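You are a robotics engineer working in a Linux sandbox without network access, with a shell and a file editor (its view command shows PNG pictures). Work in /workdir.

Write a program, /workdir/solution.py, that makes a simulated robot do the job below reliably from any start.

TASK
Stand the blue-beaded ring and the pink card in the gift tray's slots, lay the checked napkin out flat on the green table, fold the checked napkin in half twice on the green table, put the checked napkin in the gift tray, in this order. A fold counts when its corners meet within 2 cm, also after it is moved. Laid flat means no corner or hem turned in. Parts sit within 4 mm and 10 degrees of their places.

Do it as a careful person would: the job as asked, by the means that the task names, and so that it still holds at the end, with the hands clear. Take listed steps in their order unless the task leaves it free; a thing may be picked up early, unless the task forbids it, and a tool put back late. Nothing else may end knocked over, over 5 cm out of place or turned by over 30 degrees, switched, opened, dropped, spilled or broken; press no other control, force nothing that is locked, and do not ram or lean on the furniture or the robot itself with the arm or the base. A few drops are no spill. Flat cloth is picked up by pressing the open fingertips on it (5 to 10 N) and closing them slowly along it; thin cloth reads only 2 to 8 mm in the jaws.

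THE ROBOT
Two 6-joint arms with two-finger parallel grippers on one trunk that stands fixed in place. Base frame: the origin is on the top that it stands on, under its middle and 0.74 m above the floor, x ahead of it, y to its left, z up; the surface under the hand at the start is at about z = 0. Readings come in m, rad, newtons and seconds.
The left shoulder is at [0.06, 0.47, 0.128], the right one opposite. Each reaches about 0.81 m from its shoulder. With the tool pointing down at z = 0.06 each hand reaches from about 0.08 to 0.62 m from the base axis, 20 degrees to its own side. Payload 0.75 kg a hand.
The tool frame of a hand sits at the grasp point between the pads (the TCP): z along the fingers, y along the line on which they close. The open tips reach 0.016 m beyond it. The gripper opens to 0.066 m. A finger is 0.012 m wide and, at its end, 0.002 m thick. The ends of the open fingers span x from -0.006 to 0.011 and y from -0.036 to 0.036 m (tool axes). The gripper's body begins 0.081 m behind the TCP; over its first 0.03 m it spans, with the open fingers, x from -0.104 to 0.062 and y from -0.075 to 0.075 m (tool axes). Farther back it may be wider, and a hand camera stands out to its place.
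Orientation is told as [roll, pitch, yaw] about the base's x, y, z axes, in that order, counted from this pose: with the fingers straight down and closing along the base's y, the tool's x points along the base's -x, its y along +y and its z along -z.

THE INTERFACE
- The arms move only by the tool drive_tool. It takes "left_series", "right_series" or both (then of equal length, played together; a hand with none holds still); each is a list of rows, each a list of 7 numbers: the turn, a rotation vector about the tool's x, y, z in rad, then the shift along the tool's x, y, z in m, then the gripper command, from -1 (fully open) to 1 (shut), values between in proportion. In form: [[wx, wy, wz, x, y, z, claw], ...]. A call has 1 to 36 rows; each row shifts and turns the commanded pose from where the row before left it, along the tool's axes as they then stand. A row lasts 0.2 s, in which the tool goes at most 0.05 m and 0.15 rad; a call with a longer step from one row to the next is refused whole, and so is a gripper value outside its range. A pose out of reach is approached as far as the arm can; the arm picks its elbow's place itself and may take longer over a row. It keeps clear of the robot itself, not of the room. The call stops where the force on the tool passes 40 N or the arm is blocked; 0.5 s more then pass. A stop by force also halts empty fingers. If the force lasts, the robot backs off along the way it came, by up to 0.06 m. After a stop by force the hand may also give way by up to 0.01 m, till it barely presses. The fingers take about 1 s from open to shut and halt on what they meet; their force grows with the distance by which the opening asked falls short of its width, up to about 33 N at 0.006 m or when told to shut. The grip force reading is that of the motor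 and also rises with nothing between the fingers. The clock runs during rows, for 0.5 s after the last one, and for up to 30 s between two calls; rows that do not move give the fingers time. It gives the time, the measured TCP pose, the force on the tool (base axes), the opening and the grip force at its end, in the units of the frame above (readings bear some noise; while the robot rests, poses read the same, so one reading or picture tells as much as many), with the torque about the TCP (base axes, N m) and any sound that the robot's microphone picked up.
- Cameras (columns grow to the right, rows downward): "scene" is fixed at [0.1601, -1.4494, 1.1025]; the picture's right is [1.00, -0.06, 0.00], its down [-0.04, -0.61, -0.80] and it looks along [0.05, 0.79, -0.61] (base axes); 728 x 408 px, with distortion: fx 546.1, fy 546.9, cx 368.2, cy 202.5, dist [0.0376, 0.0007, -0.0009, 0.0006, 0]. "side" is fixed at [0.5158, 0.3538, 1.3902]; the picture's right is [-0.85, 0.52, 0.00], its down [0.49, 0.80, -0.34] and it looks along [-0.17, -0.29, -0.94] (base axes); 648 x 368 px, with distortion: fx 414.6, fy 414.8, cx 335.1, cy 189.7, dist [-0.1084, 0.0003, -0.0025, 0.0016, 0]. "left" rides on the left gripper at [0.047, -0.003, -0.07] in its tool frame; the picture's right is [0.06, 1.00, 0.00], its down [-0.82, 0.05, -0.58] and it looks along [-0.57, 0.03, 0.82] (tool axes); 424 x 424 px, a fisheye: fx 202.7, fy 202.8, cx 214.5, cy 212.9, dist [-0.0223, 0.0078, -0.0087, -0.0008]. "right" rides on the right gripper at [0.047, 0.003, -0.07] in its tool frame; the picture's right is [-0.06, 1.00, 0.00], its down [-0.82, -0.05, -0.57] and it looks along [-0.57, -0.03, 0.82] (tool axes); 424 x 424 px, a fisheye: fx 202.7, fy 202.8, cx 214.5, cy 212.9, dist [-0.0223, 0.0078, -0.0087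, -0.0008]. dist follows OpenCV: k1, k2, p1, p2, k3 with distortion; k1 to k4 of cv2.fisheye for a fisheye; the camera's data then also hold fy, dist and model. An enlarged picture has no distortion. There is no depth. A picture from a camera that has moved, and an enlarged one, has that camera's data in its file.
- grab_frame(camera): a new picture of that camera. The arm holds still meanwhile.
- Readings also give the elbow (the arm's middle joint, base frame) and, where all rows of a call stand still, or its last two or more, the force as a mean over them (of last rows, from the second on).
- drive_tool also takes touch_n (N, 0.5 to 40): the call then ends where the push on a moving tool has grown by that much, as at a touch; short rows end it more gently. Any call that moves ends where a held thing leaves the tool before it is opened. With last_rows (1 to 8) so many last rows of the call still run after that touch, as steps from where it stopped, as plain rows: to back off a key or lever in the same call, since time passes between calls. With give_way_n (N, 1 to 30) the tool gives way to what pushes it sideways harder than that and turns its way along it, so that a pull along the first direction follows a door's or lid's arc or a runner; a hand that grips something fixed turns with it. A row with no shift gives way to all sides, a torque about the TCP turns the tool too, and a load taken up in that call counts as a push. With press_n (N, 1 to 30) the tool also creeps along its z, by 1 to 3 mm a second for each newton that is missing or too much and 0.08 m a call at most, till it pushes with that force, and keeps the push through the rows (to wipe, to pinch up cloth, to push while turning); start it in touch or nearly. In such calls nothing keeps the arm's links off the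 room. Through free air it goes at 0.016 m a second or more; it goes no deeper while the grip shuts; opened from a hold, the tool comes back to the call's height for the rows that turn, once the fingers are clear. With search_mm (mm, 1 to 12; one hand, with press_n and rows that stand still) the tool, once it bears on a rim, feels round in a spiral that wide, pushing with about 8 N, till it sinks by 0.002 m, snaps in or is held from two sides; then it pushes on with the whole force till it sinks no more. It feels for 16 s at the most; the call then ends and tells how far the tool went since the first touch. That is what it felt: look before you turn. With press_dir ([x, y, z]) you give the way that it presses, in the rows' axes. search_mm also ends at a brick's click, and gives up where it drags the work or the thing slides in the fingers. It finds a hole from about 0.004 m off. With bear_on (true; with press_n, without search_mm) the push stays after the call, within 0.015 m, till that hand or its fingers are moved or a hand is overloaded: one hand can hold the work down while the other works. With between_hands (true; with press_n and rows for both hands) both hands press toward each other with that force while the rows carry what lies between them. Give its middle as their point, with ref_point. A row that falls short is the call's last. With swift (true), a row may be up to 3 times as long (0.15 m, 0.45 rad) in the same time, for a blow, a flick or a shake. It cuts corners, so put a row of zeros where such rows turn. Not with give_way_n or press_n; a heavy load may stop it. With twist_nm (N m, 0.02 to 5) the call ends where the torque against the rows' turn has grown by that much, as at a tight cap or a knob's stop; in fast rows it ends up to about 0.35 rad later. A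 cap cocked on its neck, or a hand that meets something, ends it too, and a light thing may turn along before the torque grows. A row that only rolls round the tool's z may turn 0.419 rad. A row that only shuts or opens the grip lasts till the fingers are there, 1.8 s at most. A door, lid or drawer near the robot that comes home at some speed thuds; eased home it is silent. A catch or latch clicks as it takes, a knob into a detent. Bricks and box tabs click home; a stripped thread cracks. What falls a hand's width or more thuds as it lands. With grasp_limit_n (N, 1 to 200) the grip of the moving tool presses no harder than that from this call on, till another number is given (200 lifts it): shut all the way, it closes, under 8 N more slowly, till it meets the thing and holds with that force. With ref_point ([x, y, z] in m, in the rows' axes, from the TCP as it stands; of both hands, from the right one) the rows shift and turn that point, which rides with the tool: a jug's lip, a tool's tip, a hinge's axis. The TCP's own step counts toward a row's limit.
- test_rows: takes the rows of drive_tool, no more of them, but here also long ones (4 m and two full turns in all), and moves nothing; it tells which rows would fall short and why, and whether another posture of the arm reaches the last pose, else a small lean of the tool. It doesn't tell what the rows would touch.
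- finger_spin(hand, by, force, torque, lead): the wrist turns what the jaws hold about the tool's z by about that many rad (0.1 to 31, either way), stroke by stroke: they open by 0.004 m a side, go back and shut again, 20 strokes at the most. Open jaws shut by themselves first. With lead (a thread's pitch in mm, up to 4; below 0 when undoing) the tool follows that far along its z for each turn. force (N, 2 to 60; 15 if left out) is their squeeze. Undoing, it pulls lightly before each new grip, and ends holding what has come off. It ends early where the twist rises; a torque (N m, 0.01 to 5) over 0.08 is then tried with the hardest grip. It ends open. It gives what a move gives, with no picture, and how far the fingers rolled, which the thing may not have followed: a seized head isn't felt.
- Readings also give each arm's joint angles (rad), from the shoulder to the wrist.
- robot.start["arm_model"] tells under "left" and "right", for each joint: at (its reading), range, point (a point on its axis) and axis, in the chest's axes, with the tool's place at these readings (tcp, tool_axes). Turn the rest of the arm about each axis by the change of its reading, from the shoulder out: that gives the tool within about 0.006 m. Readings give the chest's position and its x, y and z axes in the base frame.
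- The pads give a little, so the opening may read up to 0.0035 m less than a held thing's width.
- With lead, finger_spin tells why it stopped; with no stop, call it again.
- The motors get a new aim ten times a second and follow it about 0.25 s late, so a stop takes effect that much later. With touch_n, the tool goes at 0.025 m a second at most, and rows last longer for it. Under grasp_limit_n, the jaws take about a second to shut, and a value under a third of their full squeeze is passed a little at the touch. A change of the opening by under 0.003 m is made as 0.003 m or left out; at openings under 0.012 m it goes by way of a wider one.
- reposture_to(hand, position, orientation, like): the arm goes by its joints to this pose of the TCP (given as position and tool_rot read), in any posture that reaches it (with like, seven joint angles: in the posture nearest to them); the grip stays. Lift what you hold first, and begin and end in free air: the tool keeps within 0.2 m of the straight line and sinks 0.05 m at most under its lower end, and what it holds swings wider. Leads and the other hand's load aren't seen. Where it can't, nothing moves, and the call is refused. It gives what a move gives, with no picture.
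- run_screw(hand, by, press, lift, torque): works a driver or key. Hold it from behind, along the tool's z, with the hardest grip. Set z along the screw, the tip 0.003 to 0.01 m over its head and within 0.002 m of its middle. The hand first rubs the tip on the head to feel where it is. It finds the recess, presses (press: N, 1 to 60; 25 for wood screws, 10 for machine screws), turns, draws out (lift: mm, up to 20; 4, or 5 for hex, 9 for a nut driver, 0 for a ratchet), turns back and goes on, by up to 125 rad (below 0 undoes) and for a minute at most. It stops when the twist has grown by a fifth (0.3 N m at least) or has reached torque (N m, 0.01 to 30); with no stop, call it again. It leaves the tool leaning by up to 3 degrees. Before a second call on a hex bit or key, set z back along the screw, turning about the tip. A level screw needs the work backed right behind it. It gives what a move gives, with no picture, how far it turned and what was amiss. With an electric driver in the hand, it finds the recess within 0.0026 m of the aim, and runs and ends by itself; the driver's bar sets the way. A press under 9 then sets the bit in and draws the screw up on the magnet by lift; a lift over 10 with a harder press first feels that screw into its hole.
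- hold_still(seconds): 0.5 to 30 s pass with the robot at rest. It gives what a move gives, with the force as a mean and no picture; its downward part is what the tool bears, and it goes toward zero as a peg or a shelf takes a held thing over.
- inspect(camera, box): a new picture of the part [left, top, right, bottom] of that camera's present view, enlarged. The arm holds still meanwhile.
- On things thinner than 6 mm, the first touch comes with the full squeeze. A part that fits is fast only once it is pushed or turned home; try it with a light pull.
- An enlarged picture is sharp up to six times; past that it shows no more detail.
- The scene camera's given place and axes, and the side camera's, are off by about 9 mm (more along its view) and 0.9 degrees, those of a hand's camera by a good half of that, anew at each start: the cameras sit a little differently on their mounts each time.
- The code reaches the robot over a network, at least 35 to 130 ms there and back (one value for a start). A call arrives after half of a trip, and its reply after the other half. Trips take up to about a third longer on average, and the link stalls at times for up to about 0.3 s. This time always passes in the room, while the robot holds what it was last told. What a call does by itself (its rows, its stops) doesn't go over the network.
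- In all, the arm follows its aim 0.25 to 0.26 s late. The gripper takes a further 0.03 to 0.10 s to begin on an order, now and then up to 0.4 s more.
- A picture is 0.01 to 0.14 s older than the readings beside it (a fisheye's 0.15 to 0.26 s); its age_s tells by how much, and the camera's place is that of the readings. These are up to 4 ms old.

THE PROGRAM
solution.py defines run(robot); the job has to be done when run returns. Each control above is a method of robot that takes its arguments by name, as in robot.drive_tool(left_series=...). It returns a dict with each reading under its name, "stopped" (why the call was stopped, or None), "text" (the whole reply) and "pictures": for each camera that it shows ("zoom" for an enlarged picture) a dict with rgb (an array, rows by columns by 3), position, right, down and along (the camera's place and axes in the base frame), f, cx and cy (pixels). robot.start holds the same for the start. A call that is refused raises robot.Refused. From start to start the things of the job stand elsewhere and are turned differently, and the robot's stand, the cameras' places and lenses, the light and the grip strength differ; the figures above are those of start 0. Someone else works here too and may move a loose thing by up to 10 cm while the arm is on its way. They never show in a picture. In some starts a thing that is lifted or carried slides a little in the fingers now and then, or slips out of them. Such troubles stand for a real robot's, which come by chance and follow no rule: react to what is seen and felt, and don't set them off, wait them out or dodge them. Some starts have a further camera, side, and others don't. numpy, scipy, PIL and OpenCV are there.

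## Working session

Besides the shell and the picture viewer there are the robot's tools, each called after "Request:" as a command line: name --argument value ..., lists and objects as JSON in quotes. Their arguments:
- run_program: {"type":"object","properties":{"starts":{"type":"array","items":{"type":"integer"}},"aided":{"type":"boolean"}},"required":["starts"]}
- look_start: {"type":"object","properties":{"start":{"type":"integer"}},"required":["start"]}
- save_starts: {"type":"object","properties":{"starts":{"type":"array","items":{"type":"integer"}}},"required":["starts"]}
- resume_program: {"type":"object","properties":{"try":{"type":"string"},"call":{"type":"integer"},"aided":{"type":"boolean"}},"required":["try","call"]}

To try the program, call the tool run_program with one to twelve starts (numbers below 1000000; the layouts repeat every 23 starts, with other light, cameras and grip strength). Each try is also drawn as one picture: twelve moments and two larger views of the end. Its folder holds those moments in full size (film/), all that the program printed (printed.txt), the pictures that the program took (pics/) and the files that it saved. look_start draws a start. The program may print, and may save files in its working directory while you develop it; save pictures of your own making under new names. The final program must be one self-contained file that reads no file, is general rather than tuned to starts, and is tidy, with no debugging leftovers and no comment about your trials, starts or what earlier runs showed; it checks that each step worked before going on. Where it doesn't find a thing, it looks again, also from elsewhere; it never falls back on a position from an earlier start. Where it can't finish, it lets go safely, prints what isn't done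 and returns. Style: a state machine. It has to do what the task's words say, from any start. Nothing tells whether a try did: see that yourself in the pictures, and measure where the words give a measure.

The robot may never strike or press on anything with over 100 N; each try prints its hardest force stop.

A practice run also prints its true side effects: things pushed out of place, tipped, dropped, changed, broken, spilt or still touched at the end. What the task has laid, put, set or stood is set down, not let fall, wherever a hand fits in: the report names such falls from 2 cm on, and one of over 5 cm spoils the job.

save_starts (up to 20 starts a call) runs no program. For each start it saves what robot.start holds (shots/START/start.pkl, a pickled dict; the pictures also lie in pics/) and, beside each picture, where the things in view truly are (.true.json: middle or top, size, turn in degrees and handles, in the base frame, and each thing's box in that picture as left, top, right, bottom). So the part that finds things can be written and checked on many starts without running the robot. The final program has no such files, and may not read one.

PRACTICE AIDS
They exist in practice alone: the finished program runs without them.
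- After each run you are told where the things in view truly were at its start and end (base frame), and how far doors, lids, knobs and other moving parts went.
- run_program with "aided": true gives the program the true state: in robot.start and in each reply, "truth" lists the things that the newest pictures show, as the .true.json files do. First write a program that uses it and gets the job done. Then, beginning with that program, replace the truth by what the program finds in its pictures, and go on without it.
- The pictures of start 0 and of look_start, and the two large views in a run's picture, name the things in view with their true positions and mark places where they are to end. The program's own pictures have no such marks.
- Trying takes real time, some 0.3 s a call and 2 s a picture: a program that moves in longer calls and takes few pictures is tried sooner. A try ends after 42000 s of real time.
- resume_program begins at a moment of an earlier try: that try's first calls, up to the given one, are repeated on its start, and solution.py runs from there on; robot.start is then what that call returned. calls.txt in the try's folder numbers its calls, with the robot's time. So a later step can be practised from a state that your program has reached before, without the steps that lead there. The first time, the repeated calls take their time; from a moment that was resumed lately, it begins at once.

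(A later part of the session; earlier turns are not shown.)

```bash
cd /workdir; for s in 80 83 84 94 95 98; do echo "## $s"; grep -E "NAP|hem|trail|FLIP|span|pinch|: " runs/095_start$s/out.txt | cut -c1-170; done
```

```text
## 80
 42 NAP area 0.0312 dev 45 sides [190 192 278  96] folds (None, None) | open 0.21 top 72 cuts [ 3 23 33 28]
 42 trail ['left'] [508 420]
 49 pinch [[-2.2, 0.3, -3.2]] [0.0] [0.0]
flatten: a pinch came up empty
   at lift:124<pinch:155<flatten:193
 54 NAP area 0.0291 dev 39 sides [ 84 189 191 251] folds (None, None) | open 0.22 top 68 cuts [31  4 25 14]
 54 trail ['left'] [325 352]
 60 pinch [[-0.4, -0.7, -0.1]] [0.0056] [0.0014]
 70 NAP area 0.0346 dev 26 sides [251 197  83 390] folds (None, None) | open 0.31 top 41 cuts [79  1  0 27]
 70 hem 0.59L [338 183] [554 249]
 76 pinch [[-0.5, -0.7, -1.2], [-0.6, 0.7, 2.7]] [0.0028, 0.0024] [0.0028, 0.0021]
 82 span 0.181 -> 0.242 [0.0024, 0.0021]
 88 NAP area 0.0504 dev 30 sides [ 83 301 278 316] folds (None, None) | open 0.43 top 41 cuts [ 7  5 24 45]
 88 hem 1.44 [392  60] [222 140]
 94 pinch [[0.3, 0.5, -1.3], [0.9, -0.3, 2.6]] [0.0018, 0.0021] [0.0018, 0.0021]
 104 span 0.188 -> 0.300 [0.0018, 0.0021]
 110 NAP area 0.0787 dev 11 sides [269 243 317 296] folds (None, None) | open 0.67 top 35 cuts [1 4 6 8]
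 110 hem 2.13L [460  93] [219 134]
 116 pinch [[0.2, 0.3, -1.0], [-1.6, 0.1, 1.5]] [0.0018, 0.0018] [0.0018, 0.0018]
 120 span 0.199 -> 0.230 [0.0018, 0.0018]
 129 NAP area 0.1071 dev 13 sides [339 333 345 293] folds (None, None) | open 0.91 top 24 cuts [ 4 10  5  6]
 129 hem 2.47 [ 461 -182] [479 131]
 136 pinch [[-1.1, 0.5, -1.0], [-0.2, 0.3, -1.4]] [0.0018, 0.0018] [0.0018, 0.0018]
 139 span 0.313 -> 0.331 [0.0018, 0.0018]
 146 NAP area 0.1090 dev 3 sides [316 344 318 342] folds (None, None) | open 0.90 top 33 cuts [3 6 2 3]
 146 hem 2.41L [ 502 -137] [510 146]
 153 pinch [[0.2, 1.1, -1.1], [-0.2, 0.6, -1.2]] [0.0014, 0.0028] [0.0014, 0.0021]
 157 span 0.237 -> 0.267 [0.0014, 0.0021]
 166 NAP area 0.1093 dev 6 sides [345 322 338 316] folds (None, None) | open 0.92 top 13 cuts [5 4 4 1]
## 83
 36 NAP area 0.0299 dev 24 sides [258 136 204 138] folds (None, None) | open 0.21 top 81 cuts [41 27  8  8]
 36 trail ['left'] [314 293]
   !! 42 ['stopped in row 5 (left hand): the held thing left the tool; the commanded pose is now the measured one']
flatten: stopped in row 5 (left hand): the held thing left the tool; the commanded pose is now the measured one
   at play:125<run:144<follow:148<move:151<lift:121<pinch:155<flatten:193
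 48 NAP area 0.0298 dev 24 sides [238 118 228 156] folds (None, None) | open 0.24 top 58 cuts [38 20  1  5]
 48 trail ['left'] [325 247]
 54 pinch [[0.1, -0.4, -0.2]] [0.0016] [0.0016]
 64 NAP area 0.0606 dev 28 sides [239 494 276 151] folds (None, None) | open 0.50 top 35 cuts [10 37 44  7]
 64 hem 0.93 [380 -43] [347 121]
 70 pinch [[0.3, -1.4, 0.5], [1.0, 0.8, 2.0]] [0.0053, 0.0085] [0.0019, 0.0029]
 73 span 0.168 -> 0.182 [0.0019, 0.0029]
 79 NAP area 0.0781 dev 37 sides [276 278 321 263] folds (None, None) | open 0.63 top 42 cuts [ 1 43 41 40]
 79 hem 0.95 [462 126] [260 151]
 86 pinch [[-1.8, -0.5, -1.0], [-0.9, 2.1, 4.5]] [0.0037, 0.0034] [0.0018, 0.0022]
 89 span 0.204 -> 0.217 [0.0018, 0.0019]
 95 NAP area 0.1055 dev 26 sides [307 341 360 304] folds (None, None) | open 0.85 top 31 cuts [ 5 34 15  2]
 95 hem 2.77L [ 486 -161] [483 124]
 102 pinch [[-0.3, -0.4, -1.1], [0.9, 1.4, 1.0]] [0.0019, 0.0019] [0.0019, 0.0019]
 106 span 0.240 -> 0.266 [0.0019, 0.0019]
 116 NAP area 0.1168 dev 12 sides [342 360 353 322] folds (None, None) | open 0.95 top 31 cuts [13 11  4 32]
 116 hem 2.28L [ 508 -152] [518 141]
 122 pinch [[-0.7, -0.4, -0.3], [-0.0, 1.7, 0.6]] [0.0019, 0.0018] [0.0018, 0.0018]
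 123 span 0.247 -> 0.251 [0.0018, 0.0018]
 132 NAP area 0.1074 dev 5 sides [313 342 319 346] folds (None, None) | open 0.88 top 22 cuts [31  8 23  4]
 132 hem 1.69L [ 228 -135] [ 491 -130]
 139 pinch [[0.6, -1.3, 1.8], [0.6, 1.3, 0.0]] [0.0024, 0.006] [0.0024, 0.0016]
 144 span 0.218 -> 0.257 [0.0021, 0.0019]
 153 NAP area 0.1076 dev 9 sides [353 337 352 285] folds (None, None) | open 0.87 top 28 cuts [14 19  4 27]
## 84
 36 NAP area 0.0239 dev 26 sides [227 217 294  28] folds (None, None) | open 0.21 top 67 cuts [37 42  9 60]
 36 trail ['left'] [510 344]
 43 pinch [[-0.1, -0.2, -1.9]] [0.0046] [0.0043]
 53 NAP area 0.0554 dev 19 sides [180 293 210 354] folds (None, None) | open 0.48 top 41 cuts [12 22 26 24]
 53 hem 0.64 [577 251] [317 123]
 60 pinch [[0.1, 0.1, -1.3], [0.7, 0.2, -1.0]] [0.0038, 0.0019] [0.0019, 0.0019]
 65 span 0.289 -> 0.336 [0.0019, 0.0019]
 71 NAP area 0.0663 dev 12 sides [150 320 260 362] folds (None, None) | open 0.55 top 37 cuts [ 3  7  2 21]
 71 hem 2.34 [ 282 -179] [386 104]
 78 pinch [[-0.1, 0.2, -1.5], [0.3, 0.1, -0.6]] [0.0038, 0.0046] [0.0016, 0.0019]
 82 span 0.302 -> 0.334 [0.0016, 0.0019]
 89 NAP area 0.1077 dev 11 sides [299 346 326 340] folds (None, None) | open 0.90 top 32 cuts [1 0 4 5]
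 89 hem 2.60L [ 220 -135] [214 145]
 96 pinch [[-0.3, 0.1, -1.4], [1.6, -0.7, -1.1]] [0.0016, 0.0019] [0.0016, 0.0019]
 99 span 0.235 -> 0.252 [0.0016, 0.0019]
 108 NAP area 0.1182 dev 3 sides [337 346 346 344] folds (0, 0) | open 0.99 top 7 cuts [3 6 5 4]
 115 pinch [[0.5, 0.1, -2.2], [0.2, -1.1, -2.1]] [0.0046, 0.0046] [0.0019, 0.0019]
 116 span 0.319 -> 0.321 [0.0019, 0.0019]
 124 NAP area 0.0606 dev 3 sides [349 172 348 175] folds (1, 1) | open 0.50 top 16 pairs 4 7 [ 379 -175    1] [ 382 -178    1] [388 166   3] [382 170   1] cuts [2 9 4 7]
 135 NAP area 0.0591 dev 4 sides [172 342 169 349] folds (1, 1) | open 0.50 top 16 pairs 4 7 [ 225 -157    1] [ 223 -160    1] [519   5   3] [520  12   1] cuts [10  2  6 
 146 NAP area 0.0552 dev 12 sides [185 335 166 294] folds (None, 1) | open 0.50 top 14 pairs 3 7 [ -94 -248   -2] [ -96 -250   -2] [ 240 -190    3] [ 244 -184    1] cuts 
 164 NAP area 0.0307 dev 5 sides [178 174 173 175] folds (2, None) | open 0.27 top 20 worst 25 [ 228 -200   12] [ 233 -200    6] [ 241 -190    2] [ 244 -184    1] cuts [4
## 94
 29 NAP area 0.0296 dev 23 sides [105 193 202 242] folds (None, None) | open 0.22 top 73 cuts [ 7 21 42 26]
 29 trail ['left'] [484 342]
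 36 pinch [[-0.5, 0.4, -0.3]] [0.0017] [0.0017]
 46 NAP area 0.0388 dev 1000 sides [241 241  96 371] folds (None, None) | open 0.33 top 39 cuts [1000 1000 1000 1000]
 46 hem 1.35 [451 207] [325  75]
 53 pinch [[0.4, 0.1, -0.5], [-0.2, -0.7, 0.3]] [0.0061, 0.0017] [0.0024, 0.0017]
 57 span 0.183 -> 0.208 [0.0024, 0.0017]
 63 NAP area 0.0383 dev 22 sides [233 390 242 157] folds (None, None) | open 0.33 top 43 cuts [ 1 80 11 50]
 63 hem 1.30L [366 122] [272 -41]
 70 pinch [[0.2, -1.1, -1.0], [-0.6, 0.7, 0.4]] [0.0017, 0.0017] [0.0017, 0.0017]
 87 span 0.143 -> 0.374 [0.0017, 0.0017]
 97 NAP area 0.0613 dev 19 sides [188 487 349 150] folds (None, None) | open 0.51 top 28 cuts [16 42 35  4]
 97 hem 1.81L [301   3] [484 184]
 104 pinch [[0.1, -1.1, -1.0], [0.1, 0.4, -0.8]] [0.002, 0.002] [0.002, 0.002]
 108 span 0.212 -> 0.237 [0.002, 0.002]
 117 NAP area 0.1108 dev 24 sides [334 344 347 322] folds (None, None) | open 0.92 top 25 cuts [27 17 19 11]
 117 hem 1.73 [ 471 -182] [485  98]
 124 pinch [[0.3, -1.3, -0.3], [-0.1, -0.3, -2.1]] [0.0054, 0.002] [0.0017, 0.002]
 127 span 0.281 -> 0.296 [0.0017, 0.002]
 134 NAP area 0.1056 dev 19 sides [315 345 301 339] folds (None, None) | open 0.87 top 34 cuts [ 6  8  5 11]
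 134 hem 2.26L [ 220 -112] [220 158]
 141 pinch [[-0.2, -2.0, 0.8], [-0.1, -0.9, -1.7]] [0.002, 0.002] [0.002, 0.002]
 145 span 0.225 -> 0.254 [0.002, 0.002]
 155 NAP area 0.1189 dev 3 sides [342 342 348 347] folds (None, None) | open 0.99 top 23 cuts [4 5 8 5]
 155 hem 2.42L [ 502 -143] [505 131]
 162 pinch [[-0.5, -1.0, -1.1], [0.1, -0.8, -2.2]] [0.002, 0.002] [0.002, 0.002]
 166 span 0.228 -> 0.256 [0.002, 0.002]
 176 NAP area 0.1197 dev 3 sides [347 347 346 343] folds (0, 0) | open 1.00 top 13 cuts [6 4 2 4]
 183 pinch [[0.7, -1.4, -1.6], [-0.4, 0.1, -1.5]] [0.0065, 0.0054] [0.002, 0.002]
 184 span 0.319 -> 0.321 [0.002, 0.002]
 192 NAP area 0.0599 dev 8 sides [347 179 353 164] folds (None, None) | open 0.50 top 30 pairs 10 24 [ 398 -149    2] [ 388 -146    1] [346 185  16] [331 196   1] cuts [ 
## 95
 29 NAP area 0.0243 dev 32 sides [155 129 156 244] folds (None, None) | open 0.20 top 79 cuts [52  7 40  1]
 29 trail ['left'] [451 393]
 36 pinch [[-0.6, -0.2, -0.7]] [0.0043] [0.002]
 46 NAP area 0.0572 dev 17 sides [203 238 286 371] folds (None, None) | open 0.49 top 35 cuts [24 25  4 45]
 46 hem 0.97 [327  13] [321 136]
 52 pinch [[-0.4, -0.8, 0.5], [-0.4, 1.8, 0.9]] [0.007, 0.002] [0.0018, 0.002]
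 54 span 0.123 -> 0.129 [0.0018, 0.002]
 60 NAP area 0.0683 dev 7 sides [320 280 316 182] folds (None, None) | open 0.58 top 33 cuts [37  1  1  6]
 60 hem 2.13L [467 -45] [483 169]
 67 pinch [[0.2, 0.8, -1.4], [0.3, 0.5, 0.6]] [0.002, 0.002] [0.002, 0.002]
 74 span 0.169 -> 0.235 [0.002, 0.002]
 81 NAP area 0.1086 dev 12 sides [307 344 335 338] folds (None, None) | open 0.92 top 33 cuts [18 19  6  7]
 81 hem 1.84L [480 157] [227 133]
 88 pinch [[-0.6, 1.3, -2.0], [-0.6, 0.8, 1.3]] [0.002, 0.0035] [0.002, 0.0035]
 92 span 0.211 -> 0.240 [0.002, 0.0035]
 102 NAP area 0.1106 dev 15 sides [324 335 349 327] folds (None, None) | open 0.93 top 22 cuts [15 22  8  5]
 102 hem 2.19L [474 115] [195 141]
 109 pinch [[-0.7, 0.0, -1.3], [-0.2, 1.2, 1.1]] [0.0022, 0.0018] [0.0022, 0.0018]
 112 span 0.234 -> 0.251 [0.0022, 0.002]
 121 NAP area 0.1161 dev 3 sides [346 341 336 347] folds (None, None) | open 0.97 top 18 cuts [ 5 32  3 17]
 121 hem 1.98L [ 499 -135] [498 125]
 127 pinch [[-0.2, 0.3, -1.4], [1.1, -1.1, -0.1]] [0.0, 0.0025] [0.0, 0.0022]
flatten: a pinch came up empty
   at lift:124<pinch:155<spread:410<flatten:186
 139 NAP area 0.1143 dev 6 sides [350 341 325 346] folds (None, None) | open 0.95 top 19 cuts [ 5 33  8 17]
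 139 hem 1.82L [195 159] [461 157]
 146 pinch [[-0.8, 0.4, -1.4], [-0.6, 1.5, 1.1]] [0.002, 0.002] [0.002, 0.002]
 149 span 0.220 -> 0.236 [0.002, 0.002]
 158 NAP area 0.1139 dev 6 sides [327 349 348 329] folds (None, None) | open 0.96 top 23 cuts [13 12  5  7]
## 98
 29 NAP area 0.0233 dev 22 sides [161 149 137 201] folds (None, None) | open 0.19 top 68 cuts [38 16 23  4]
 29 trail ['left'] [479 265]
 35 pinch [[-0.6, 0.2, -1.7]] [0.0062] [0.0023]
 45 NAP area 0.0406 dev 34 sides [275 336 245 329] folds (None, None) | open 0.36 top 50 cuts [  5 102   9 137]
 45 hem 0.59 [551 253] [395 149]
 52 pinch [[-0.3, -1.0, -2.0], [1.0, -0.5, 2.5]] [0.002, 0.002] [0.002, 0.002]
 57 span 0.188 -> 0.229 [0.002, 0.002]
 66 NAP area 0.1005 dev 12 sides [234 342 372 363] folds (None, None) | open 0.84 top 26 cuts [16 20 20 37]
 66 hem 1.30 [489  66] [ 362 -181]
 73 pinch [[-1.5, -0.5, -2.2], [-0.0, -1.0, 0.8]] [0.0066, 0.0055] [0.002, 0.002]
 76 span 0.278 -> 0.292 [0.002, 0.002]
 83 NAP area 0.1033 dev 17 sides [335 304 345 305] folds (None, None) | open 0.86 top 32 cuts [ 3 26  1  2]
 83 hem 1.99L [481 165] [233 167]
 90 pinch [[-2.2, -0.4, -3.0], [1.8, 0.6, 2.4]] [0.0027, 0.0023] [0.0027, 0.0023]
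 93 span 0.203 -> 0.219 [0.0023, 0.002]
 103 NAP area 0.1109 dev 3 sides [311 332 343 348] folds (None, None) | open 0.93 top 25 cuts [15  0  9  7]
 103 hem 2.51L [ 486 -121] [498 155]
 110 pinch [[-1.0, -0.7, -2.5], [-0.5, 0.3, -0.1]] [0.002, 0.002] [0.002, 0.002]
 114 span 0.231 -> 0.255 [0.002, 0.002]
 123 NAP area 0.1174 dev 3 sides [340 341 343 346] folds (None, None) | open 0.99 top 8 cuts [17  1  3  6]
 123 hem 2.49L [ 206 -165] [ 491 -162]
 130 pinch [[1.1, 0.5, -0.7], [-0.4, -1.4, -1.9]] [0.002, 0.002] [0.002, 0.002]
 133 span 0.238 -> 0.252 [0.002, 0.0023]
 143 NAP area 0.1138 dev 6 sides [337 349 348 316] folds (None, None) | open 0.96 top 17 cuts [ 2  2  8 17]
 143 hem 2.15L [ 194 -163] [ 476 -153]
 150 pinch [[1.0, -0.6, -0.6], [0.1, -1.0, -1.8]] [0.002, 0.0023] [0.002, 0.0023]
 153 span 0.237 -> 0.253 [0.002, 0.0023]
 162 NAP area 0.1143 dev 12 sides [337 352 342 327] folds (None, None) | open 0.96 top 20 cuts [25  6 17  3]
```

```bash
cd /workdir; cat dev/aided.py; cat dev/lab.py; cat mont.py; ls runs/095_start83/v
```

```text
from harness import *
from e_body import *
def room_from_truth(b,d):
    for k in ('blue-beaded ring','pink card','ring block','card stand','gift tray'):
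        t=d.truth.get(k)
        if t: b.room.boxes[k]=Box(np.array(t['centre']),np.radians(t['yaw']),t['size'][:2],t['foot_top_z'][1])
def boot(robot):
    d=begin(robot); b=d.body=Body(d)
    fake=type(robot).__name__=='Fake'
    if fake: robot.body=b; sys.stdout=sys.__stdout__
    for a in b.arms: b.synchronise(a)
    pics=survey(b)
    if fake:
        t=d.truth['green table_top']['top']; table=np.array([0,0.745,t[1]+0.62,0.08,0.62-t[1]]); tray=np.r_[d.truth['gift tray']['centre'][:2],0]; m=0
    else:
        tray=guess_tray(pics); table,tray,m=calibrate(b.arms,pics,tray)
    for a in b.arms: b.greens[a]=np.median([p.green for p in pics if p.arm is a],0)
    b.room.table=table; room_from_truth(b,d)
    print(table,tray,m)
    return d,b,pics,tray
def nap(d,tag=''):
    t=d.truth['checked napkin']; print(tag,'t',d.t,'call',d.n,'real',round(time.time()-d.t0),t.get('own_corners'),t.get('lies_open'),t.get('top_z'))
    return np.array(t['own_corners']),np.array(t['centre'])
from g_cloth import *
def draw(tv,truth=None,marks=(),crop=0.27):
    im=np.clip(tv.rgb*[140,160,125],0,255).astype(np.uint8)[...,::-1]; im=cv2.resize(im,None,fx=2,fy=2)
    u=lambda p: tuple(int(round(v)) for v in tv.cells(p)*2+0.5)
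    if tv.area:
        o=tv.outline
        for p in o[::2]: cv2.circle(im,u(p),0,(0,255,255),-1)
        for c in tv.corners():
            col=(0,0,255) if c.true>0.45 else (0,0,0); cv2.line(im,u(c.p),u(c.p+0.02*c.outward),col,2)
            cv2.putText(im,str(int(np.degrees(c.angle))),u(c.p+0.025*c.outward),0,0.4,col,1)
        for k,h in enumerate(tv.hems()[:3]):
            col=[(0,128,255),(0,200,0),(200,200,0)][k]
            for g in h.grips: cv2.line(im,u(g.p-BITE/2*heading(g.across)),u(g.p+BITE/2*heading(g.across)),col,2 if k==0 else 1)
            cv2.putText(im,'%.2f'%h.merit,u((h.grips[0].p+h.grips[1].p)/2),0,0.55,(0,0,0),2); cv2.line(im,u(h.grips[0].p),u(h.grips[1].p),col,1)
        mid=u((o.min(0)+o.max(0))/2)
    else: mid=(im.shape[1]//2,im.shape[0]//2)
    for i,p in enumerate([] if truth is None else truth): cv2.circle(im,u(p),5,(255,0,255),1); cv2.putText(im,str(i),u(p),0,0.45,(255,0,255),1)
    for p in marks: cv2.drawMarker(im,u(p),(0,140,255),0,12,2)
    h=int(crop*1000); return cv2.getRectSubPix(im,(2*h,2*h),mid)[::-1,::-1].copy() if 0 else cv2.getRectSubPix(im,(2*h,2*h),mid)

def logged(d,b,tag,pics,marks=(),**k):
    tv=TopView(pics,b.room,**k); C,c=nap(d,tag) if 'own_corners' in d.truth['checked napkin'] else (None,None)
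    os.makedirs('v',exist_ok=True); cv2.imwrite(f'v/{d.n:03d}_{tag}_top.png',draw(tv,C,marks))
    b.robot=None; pickle.dump((b,[(p.arm.name,p.data,p.q,p.width) for p in pics],C),open(f'v/{d.n:03d}_{tag}.pkl','wb')); b.robot=d
    return tv
def load_view(f):
    b,P,C=pickle.load(open(f,'rb')); pics=[]
    for name,data,q,w in P:
        a=getattr(b,name); a.q=q; a.gap=w; pics.append(Picture(a,data,b.greens[a]))
    return b,pics,C
def guarded(go):
    def run(robot):
        try: go(robot)
        except Exception:
            import traceback; e=sys.exc_info(); print('FAIL',repr(e[1])[:200],'<'.join(f'{f.name}:{f.lineno}' for f in traceback.extract_tb(e[2])[:0:-1]))
    return run
def startno():
    import re; m=re.search(r'start(\d+)',os.getcwd()); return int(m.group(1)) if m else 0

def shots(d,b,tray):
    """close pictures of ring, card and slots"""
    L,R=b.arms; out=[]
    ring,card=(d.truth[k] for k in('blue-beaded ring','pink card'))
    navy=at_height(tray,0.035)+0.1225*heading(tray[2])+0.0575*heading(tray[2]+np.pi/2); pink=navy-0.115*heading(tray[2]+np.pi/2)
    for t,turn,slot,ryaw in((ring,0,navy,0),(ring,np.pi/2,navy,1.5),(card,np.pi/2,pink,0),(card,0,pink,1.5)):
        p=at_height(t['centre'],0.125); yaw=np.radians(t['yaw'])+turn
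        cl=b.ranked(L,[L.upright(p,yaw+h) for h in(0,np.pi)]); cr=b.ranked(R,[R.upright(slot+0.06*Z,ryaw)])
        if not cl: continue
        b.travel({L:cl[0].q,R:cr[0].q})
        for a,q,r in((L,np.array(t['centre']),0.07),(R,slot,0.065)):
            z=b.zoom(a,q,r); out.append((a.name,t['name'],z.data,z.q,z.width)); keep(d,'shot',z)
    b.robot=None; pickle.dump((b,out,d.truth,tray),open('shots.pkl','wb')); b.robot=d

def fitpic(p,frame=None,size=300):
    im=p.data['rgb'].copy(); e,m=refine.last
    for u,k in zip(e.pixels,m): cv2.circle(im,tuple(np.round(u).astype(int).tolist()),2,(0,255,0) if abs(k)<0.0007 else (255,0,0),-1)
    return im
def told(f,g=None):
    if g is not None: f=compose(inverse(g),f)
    return '%s %s'%((f.p*1e3).round(1),np.degrees(rotvec(f.R)).round(1))
"""dev: single cloth experiments from resumed moments"""
from exp import *
def old(robot,path):
    d,b,q=resume(robot,path)
    for a in b.arms: a.cargo=None; a.berth=0.008
    b.room.shoulders=[a.shoulder for a in b.arms]; b.room.frames={}; b.room.homes={}
    b.room.boxes['bed']=b.room.boxes.pop('gift tray')
    return d,b,q
def corners(d,cam='scene'):
    r=d.inspect(camera=cam,box=[200,60,520,340]) if cam=='scene' else d.inspect(camera=cam,box=[150,150,270,270])
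    return np.array(d.truth['checked napkin']['own_corners'])
def mm(p): return str((np.asarray(p)*1e3).round().astype(int))
def lens(d,pairs):
    C=corners(d); return ' '.join('%.0f(z%.0f)'%(1e3*norm((C[i]-C[j])[:2]),1e3*max(C[i,2],C[j,2])) for i,j in pairs)
def down(b,poses,bite,force):
    b.travel({a:a.solve(hovering(a,poses[a],0.05)) if a in poses else a.parked for a in b.arms},widths=dict.fromkeys(poses,bite))
    b.move({a:shifted(p,0.01*Z) for a,p in poses.items()},step=0.025,rest=1,skip=['bed'])
    b.move(poses,step=0.008,rest=1,free=False,skip=['bed']); b.bear_down(list(poses),force)
def rise(b,arms,by,step=0.004):
    for a in arms: a.push=np.zeros(3)
    b.move({a:shifted(a.aim,by*Z) for a in arms},step=step,free=False,skip=['bed'])
def two_layers(d,b,arm,x,y,across,bite,force,pairs,pace=0.006,shut=0.0,restore=True):
    pose=pinch_choices(b,arm,Grip(np.array([x,y,0]),across),[0])[0].pose
    s='x%.3f y%.3f bite %.3f F %d shut %.4f: '%(x,y,bite,force,shut)+lens(d,pairs)
    down(b,{arm:pose},bite,force); s+=' at '+mm(arm.pose.p)+' f%.0f'%arm.force[2]
    b.grip({arm:shut},pace=pace); s+=' | shut %.4f '%arm.gap+lens(d,pairs)
    rise(b,[arm],0.018); s+=' | %.4f'%arm.gap; rise(b,[arm],0.045,0.02); s+=' up %.4f '%arm.gap+lens(d,pairs)
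    print(s)
    if restore:
        b.move({arm:shifted(pose,0.002*Z)},step=0.015,rest=1,free=False); b.bear_down([arm],5); b.grip({arm:OPEN},pace=0.01); rise(b,[arm],0.04,0.02)
def shot(d,tag,pic): keep(d,tag,pic)
def runno():
    import re; return int(re.search(r'runs/(\d+)_',os.getcwd()).group(1))
def close_look(d,b,arm,c,out,tag,r=0.05):
    eye=b.ranked(arm,[Pose(at_height(c+0.0*out,0.05),attitude(y,l)) for y in np.arange(-3,3,0.4) for l in(0,0.3,0.6)])[0]
    b.travel(b.alone(arm,eye.q),widths={arm:OPEN}); keep(d,tag,b.zoom(arm,c-0.02*out,r))
def slide(b,arm,by,step=0.008): b.move({arm:shifted(arm.aim,by)},step=step,free=False,skip=['bed'])
_old=old
def old(robot,path):
    d,b,q=_old(robot,path)
    if type(robot).__name__=='Fake': robot.body=b; sys.stdout=sys.__stdout__
    return d,b,q
def runno():
    import re; return int(os.environ.get('RUN') or re.search(r'runs/(\d+)_',os.getcwd()).group(1))
def lean_of(pose): return np.arctan2(pose.R[:,2]@heading(yaw_of(pose.R)),-pose.R[2,2])
def shove(b,grips,goal,turn,force=4):
    mid=np.mean([g.p for g in grips.values()],0); best=[]
    for _,ch in compatible(b,{a:pinch_choices(b,a,g,[0])[:10] for a,g in grips.items()})[:12]:
        ends={a:level_choices(b,a,at_height(goal+rot(turn*Z)@(grips[a].p-mid),TOUCH),[yaw_of(c.pose.R)+turn],[0.0]) for a,c in ch.items()}
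        for _,e in compatible(b,ends)[:2]:
            paths={a:[Pose(at_height(mid+t*(goal-mid)+rot(t*turn*Z)@(grips[a].p-mid),TOUCH),attitude(yaw_of(c.pose.R)+t*turn,lean_of(c.pose)*(1-t)+t*lean_of(e[a].pose))) for t in np.linspace(0,1,7)[1:]] for a,c in ch.items()}
            try: b.plan(paths,{a:c.q for a,c in ch.items()})
            except NoWay: continue
            down(b,{a:c.pose for a,c in ch.items()},0.048,force)
            dz={a:a.aim.p[2]-TOUCH for a in ch}
            b.follow({a:[shifted(p,dz[a]*Z) for p in P] for a,P in paths.items()},step=0.012,free=False); return
    raise NoWay('shove')
def old_job(robot,path,folds,facing):
    d,b,q=old(robot,path); job=Job.__new__(Job); job.__dict__.update(body=b,room=b.room,left=b.left,right=b.right,visits=Counter(),done=3,unsure=set(),napkin=BENCH,top=None,folds=folds,facing=facing,used=[],ears=0)
    job.note_tray(np.array([0.33,-0.33,0.0])); hook(d,job)
    if type(robot).__name__=='Fake': fake_tops(job)
    return d,b,job
class FakeTop(TopView):
    def __init__(s,c,yaw,size): s.c=rectangle(c,yaw,size,0.002); s.middle=s.c.mean(0); s.outline=s.c; s.area=np.prod(size)
    def quad(s): return Quad(s.c,norm(np.roll(s.c,-1,0)-s.c),0.002,np.zeros(4))
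def fake_tops(job):
    HOOK[0]=lambda tag,*a: print(tag,*[x for x in a if isinstance(x,(str,Exception))]) if tag in('state','trouble') else print(tag,*a) if tag=='page' else None
    def see(b,near):
        if job.visits['stow_napkin']: return FakeTop(job.room.boxes['bed'].centre,0,(0.17,0.17))
        return FakeTop(near,bearing(job.facing),(0.17 if job.folds else 0.34,0.34 if job.folds<2 else 0.17))
    i_job.see_napkin=see; i_job.find_tray=lambda b,t:t
def at_view(robot,path,folds,facing,first):
    """go on from an overview; first is any checkpoint of that start"""
    d=begin(robot); _,d.start,T,*_=pickle.load(open(first,'rb')); d.truth={**T,**d.truth}; d.n=int(os.path.basename(path)[:3])
    b,pics,C=load_view(path); b.robot=d; d.body=b
    if type(robot).__name__=='Fake': robot.body=b; sys.stdout=sys.__stdout__
    job=Job.__new__(Job); job.__dict__.update(body=b,room=b.room,left=b.left,right=b.right,visits=Counter(),done=3,unsure=set(),napkin=BENCH,top=TopView(pics,b.room),folds=folds,facing=facing,used=[],ears=0)
    job.note_tray(np.array([0.33,-0.33,0.0])); hook(d,job)
    if type(robot).__name__=='Fake': fake_tops(job)
    return d,b,job
def fold_test(robot,path,variants,first):
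    v=variants[runno()-first]; V.update(v)
    d,job,st=go_on(robot,path); b=job.body; print('variant',v)
    if type(robot).__name__=='Fake': robot.body=b; sys.stdout=sys.__stdout__; fake_tops(job)
    i_job.STATES['second_fold']=State(job.visits['second_fold'],'inspect_napkin'); job.visits['second_fold']-=1; Job.finish=lambda s:None
    for k in('flatten','place_napkin','stow_napkin'): i_job.STATES[k]=State(0,None)
    job.run('second_fold'); print('at',d.n)
import sys,glob
from PIL import Image, ImageDraw
def mont(files,out,cols=3,h=424,label=True):
    ims=[Image.open(f).convert('RGB') for f in files]
    ims=[i.resize((int(i.width*h/i.height),h),Image.LANCZOS) for i in ims]
    rows=[list(zip(ims,files))[i:i+cols] for i in range(0,len(ims),cols)]
    W=max(sum(i.width for i,_ in r) for r in rows)
    M=Image.new('RGB',(W,h*len(rows)))
    d=ImageDraw.Draw(M)
    for k,r in enumerate(rows):
        x=0
        for i,f in r:
            M.paste(i,(x,k*h))
            if label: d.text((x+3,k*h+3),f.split('/')[-1][:-4],fill=(255,255,0))
            x+=i.width
    M.save(out)
if __name__=='__main__':
    import os; os.system("rm -f /workdir/pics/m.png")
    mont([f for f in sys.argv[3:] if os.path.exists(f)],'/workdir/pics/m.png',int(sys.argv[1]),int(sys.argv[2]))
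033_fit.pkl
033_ring_left.png
036_top.pkl
036_top.png
048_top.pkl
048_top.png
064_top.pkl
064_top.png
079_top.pkl
079_top.png
095_top.pkl
095_top.png
116_top.pkl
116_top.png
132_top.pkl
132_top.png
153_top.pkl
153_top.png
```

```bash
cd /workdir; python mont.py 4 400 runs/095_start80/v/{129,146,166}_top.png runs/095_start83/v/{116,132,153}_top.png runs/095_start95/v/{102,121,158}_top.png runs/095_start98/v/{123,143,162}_top.png
```

```text
(no output)
```

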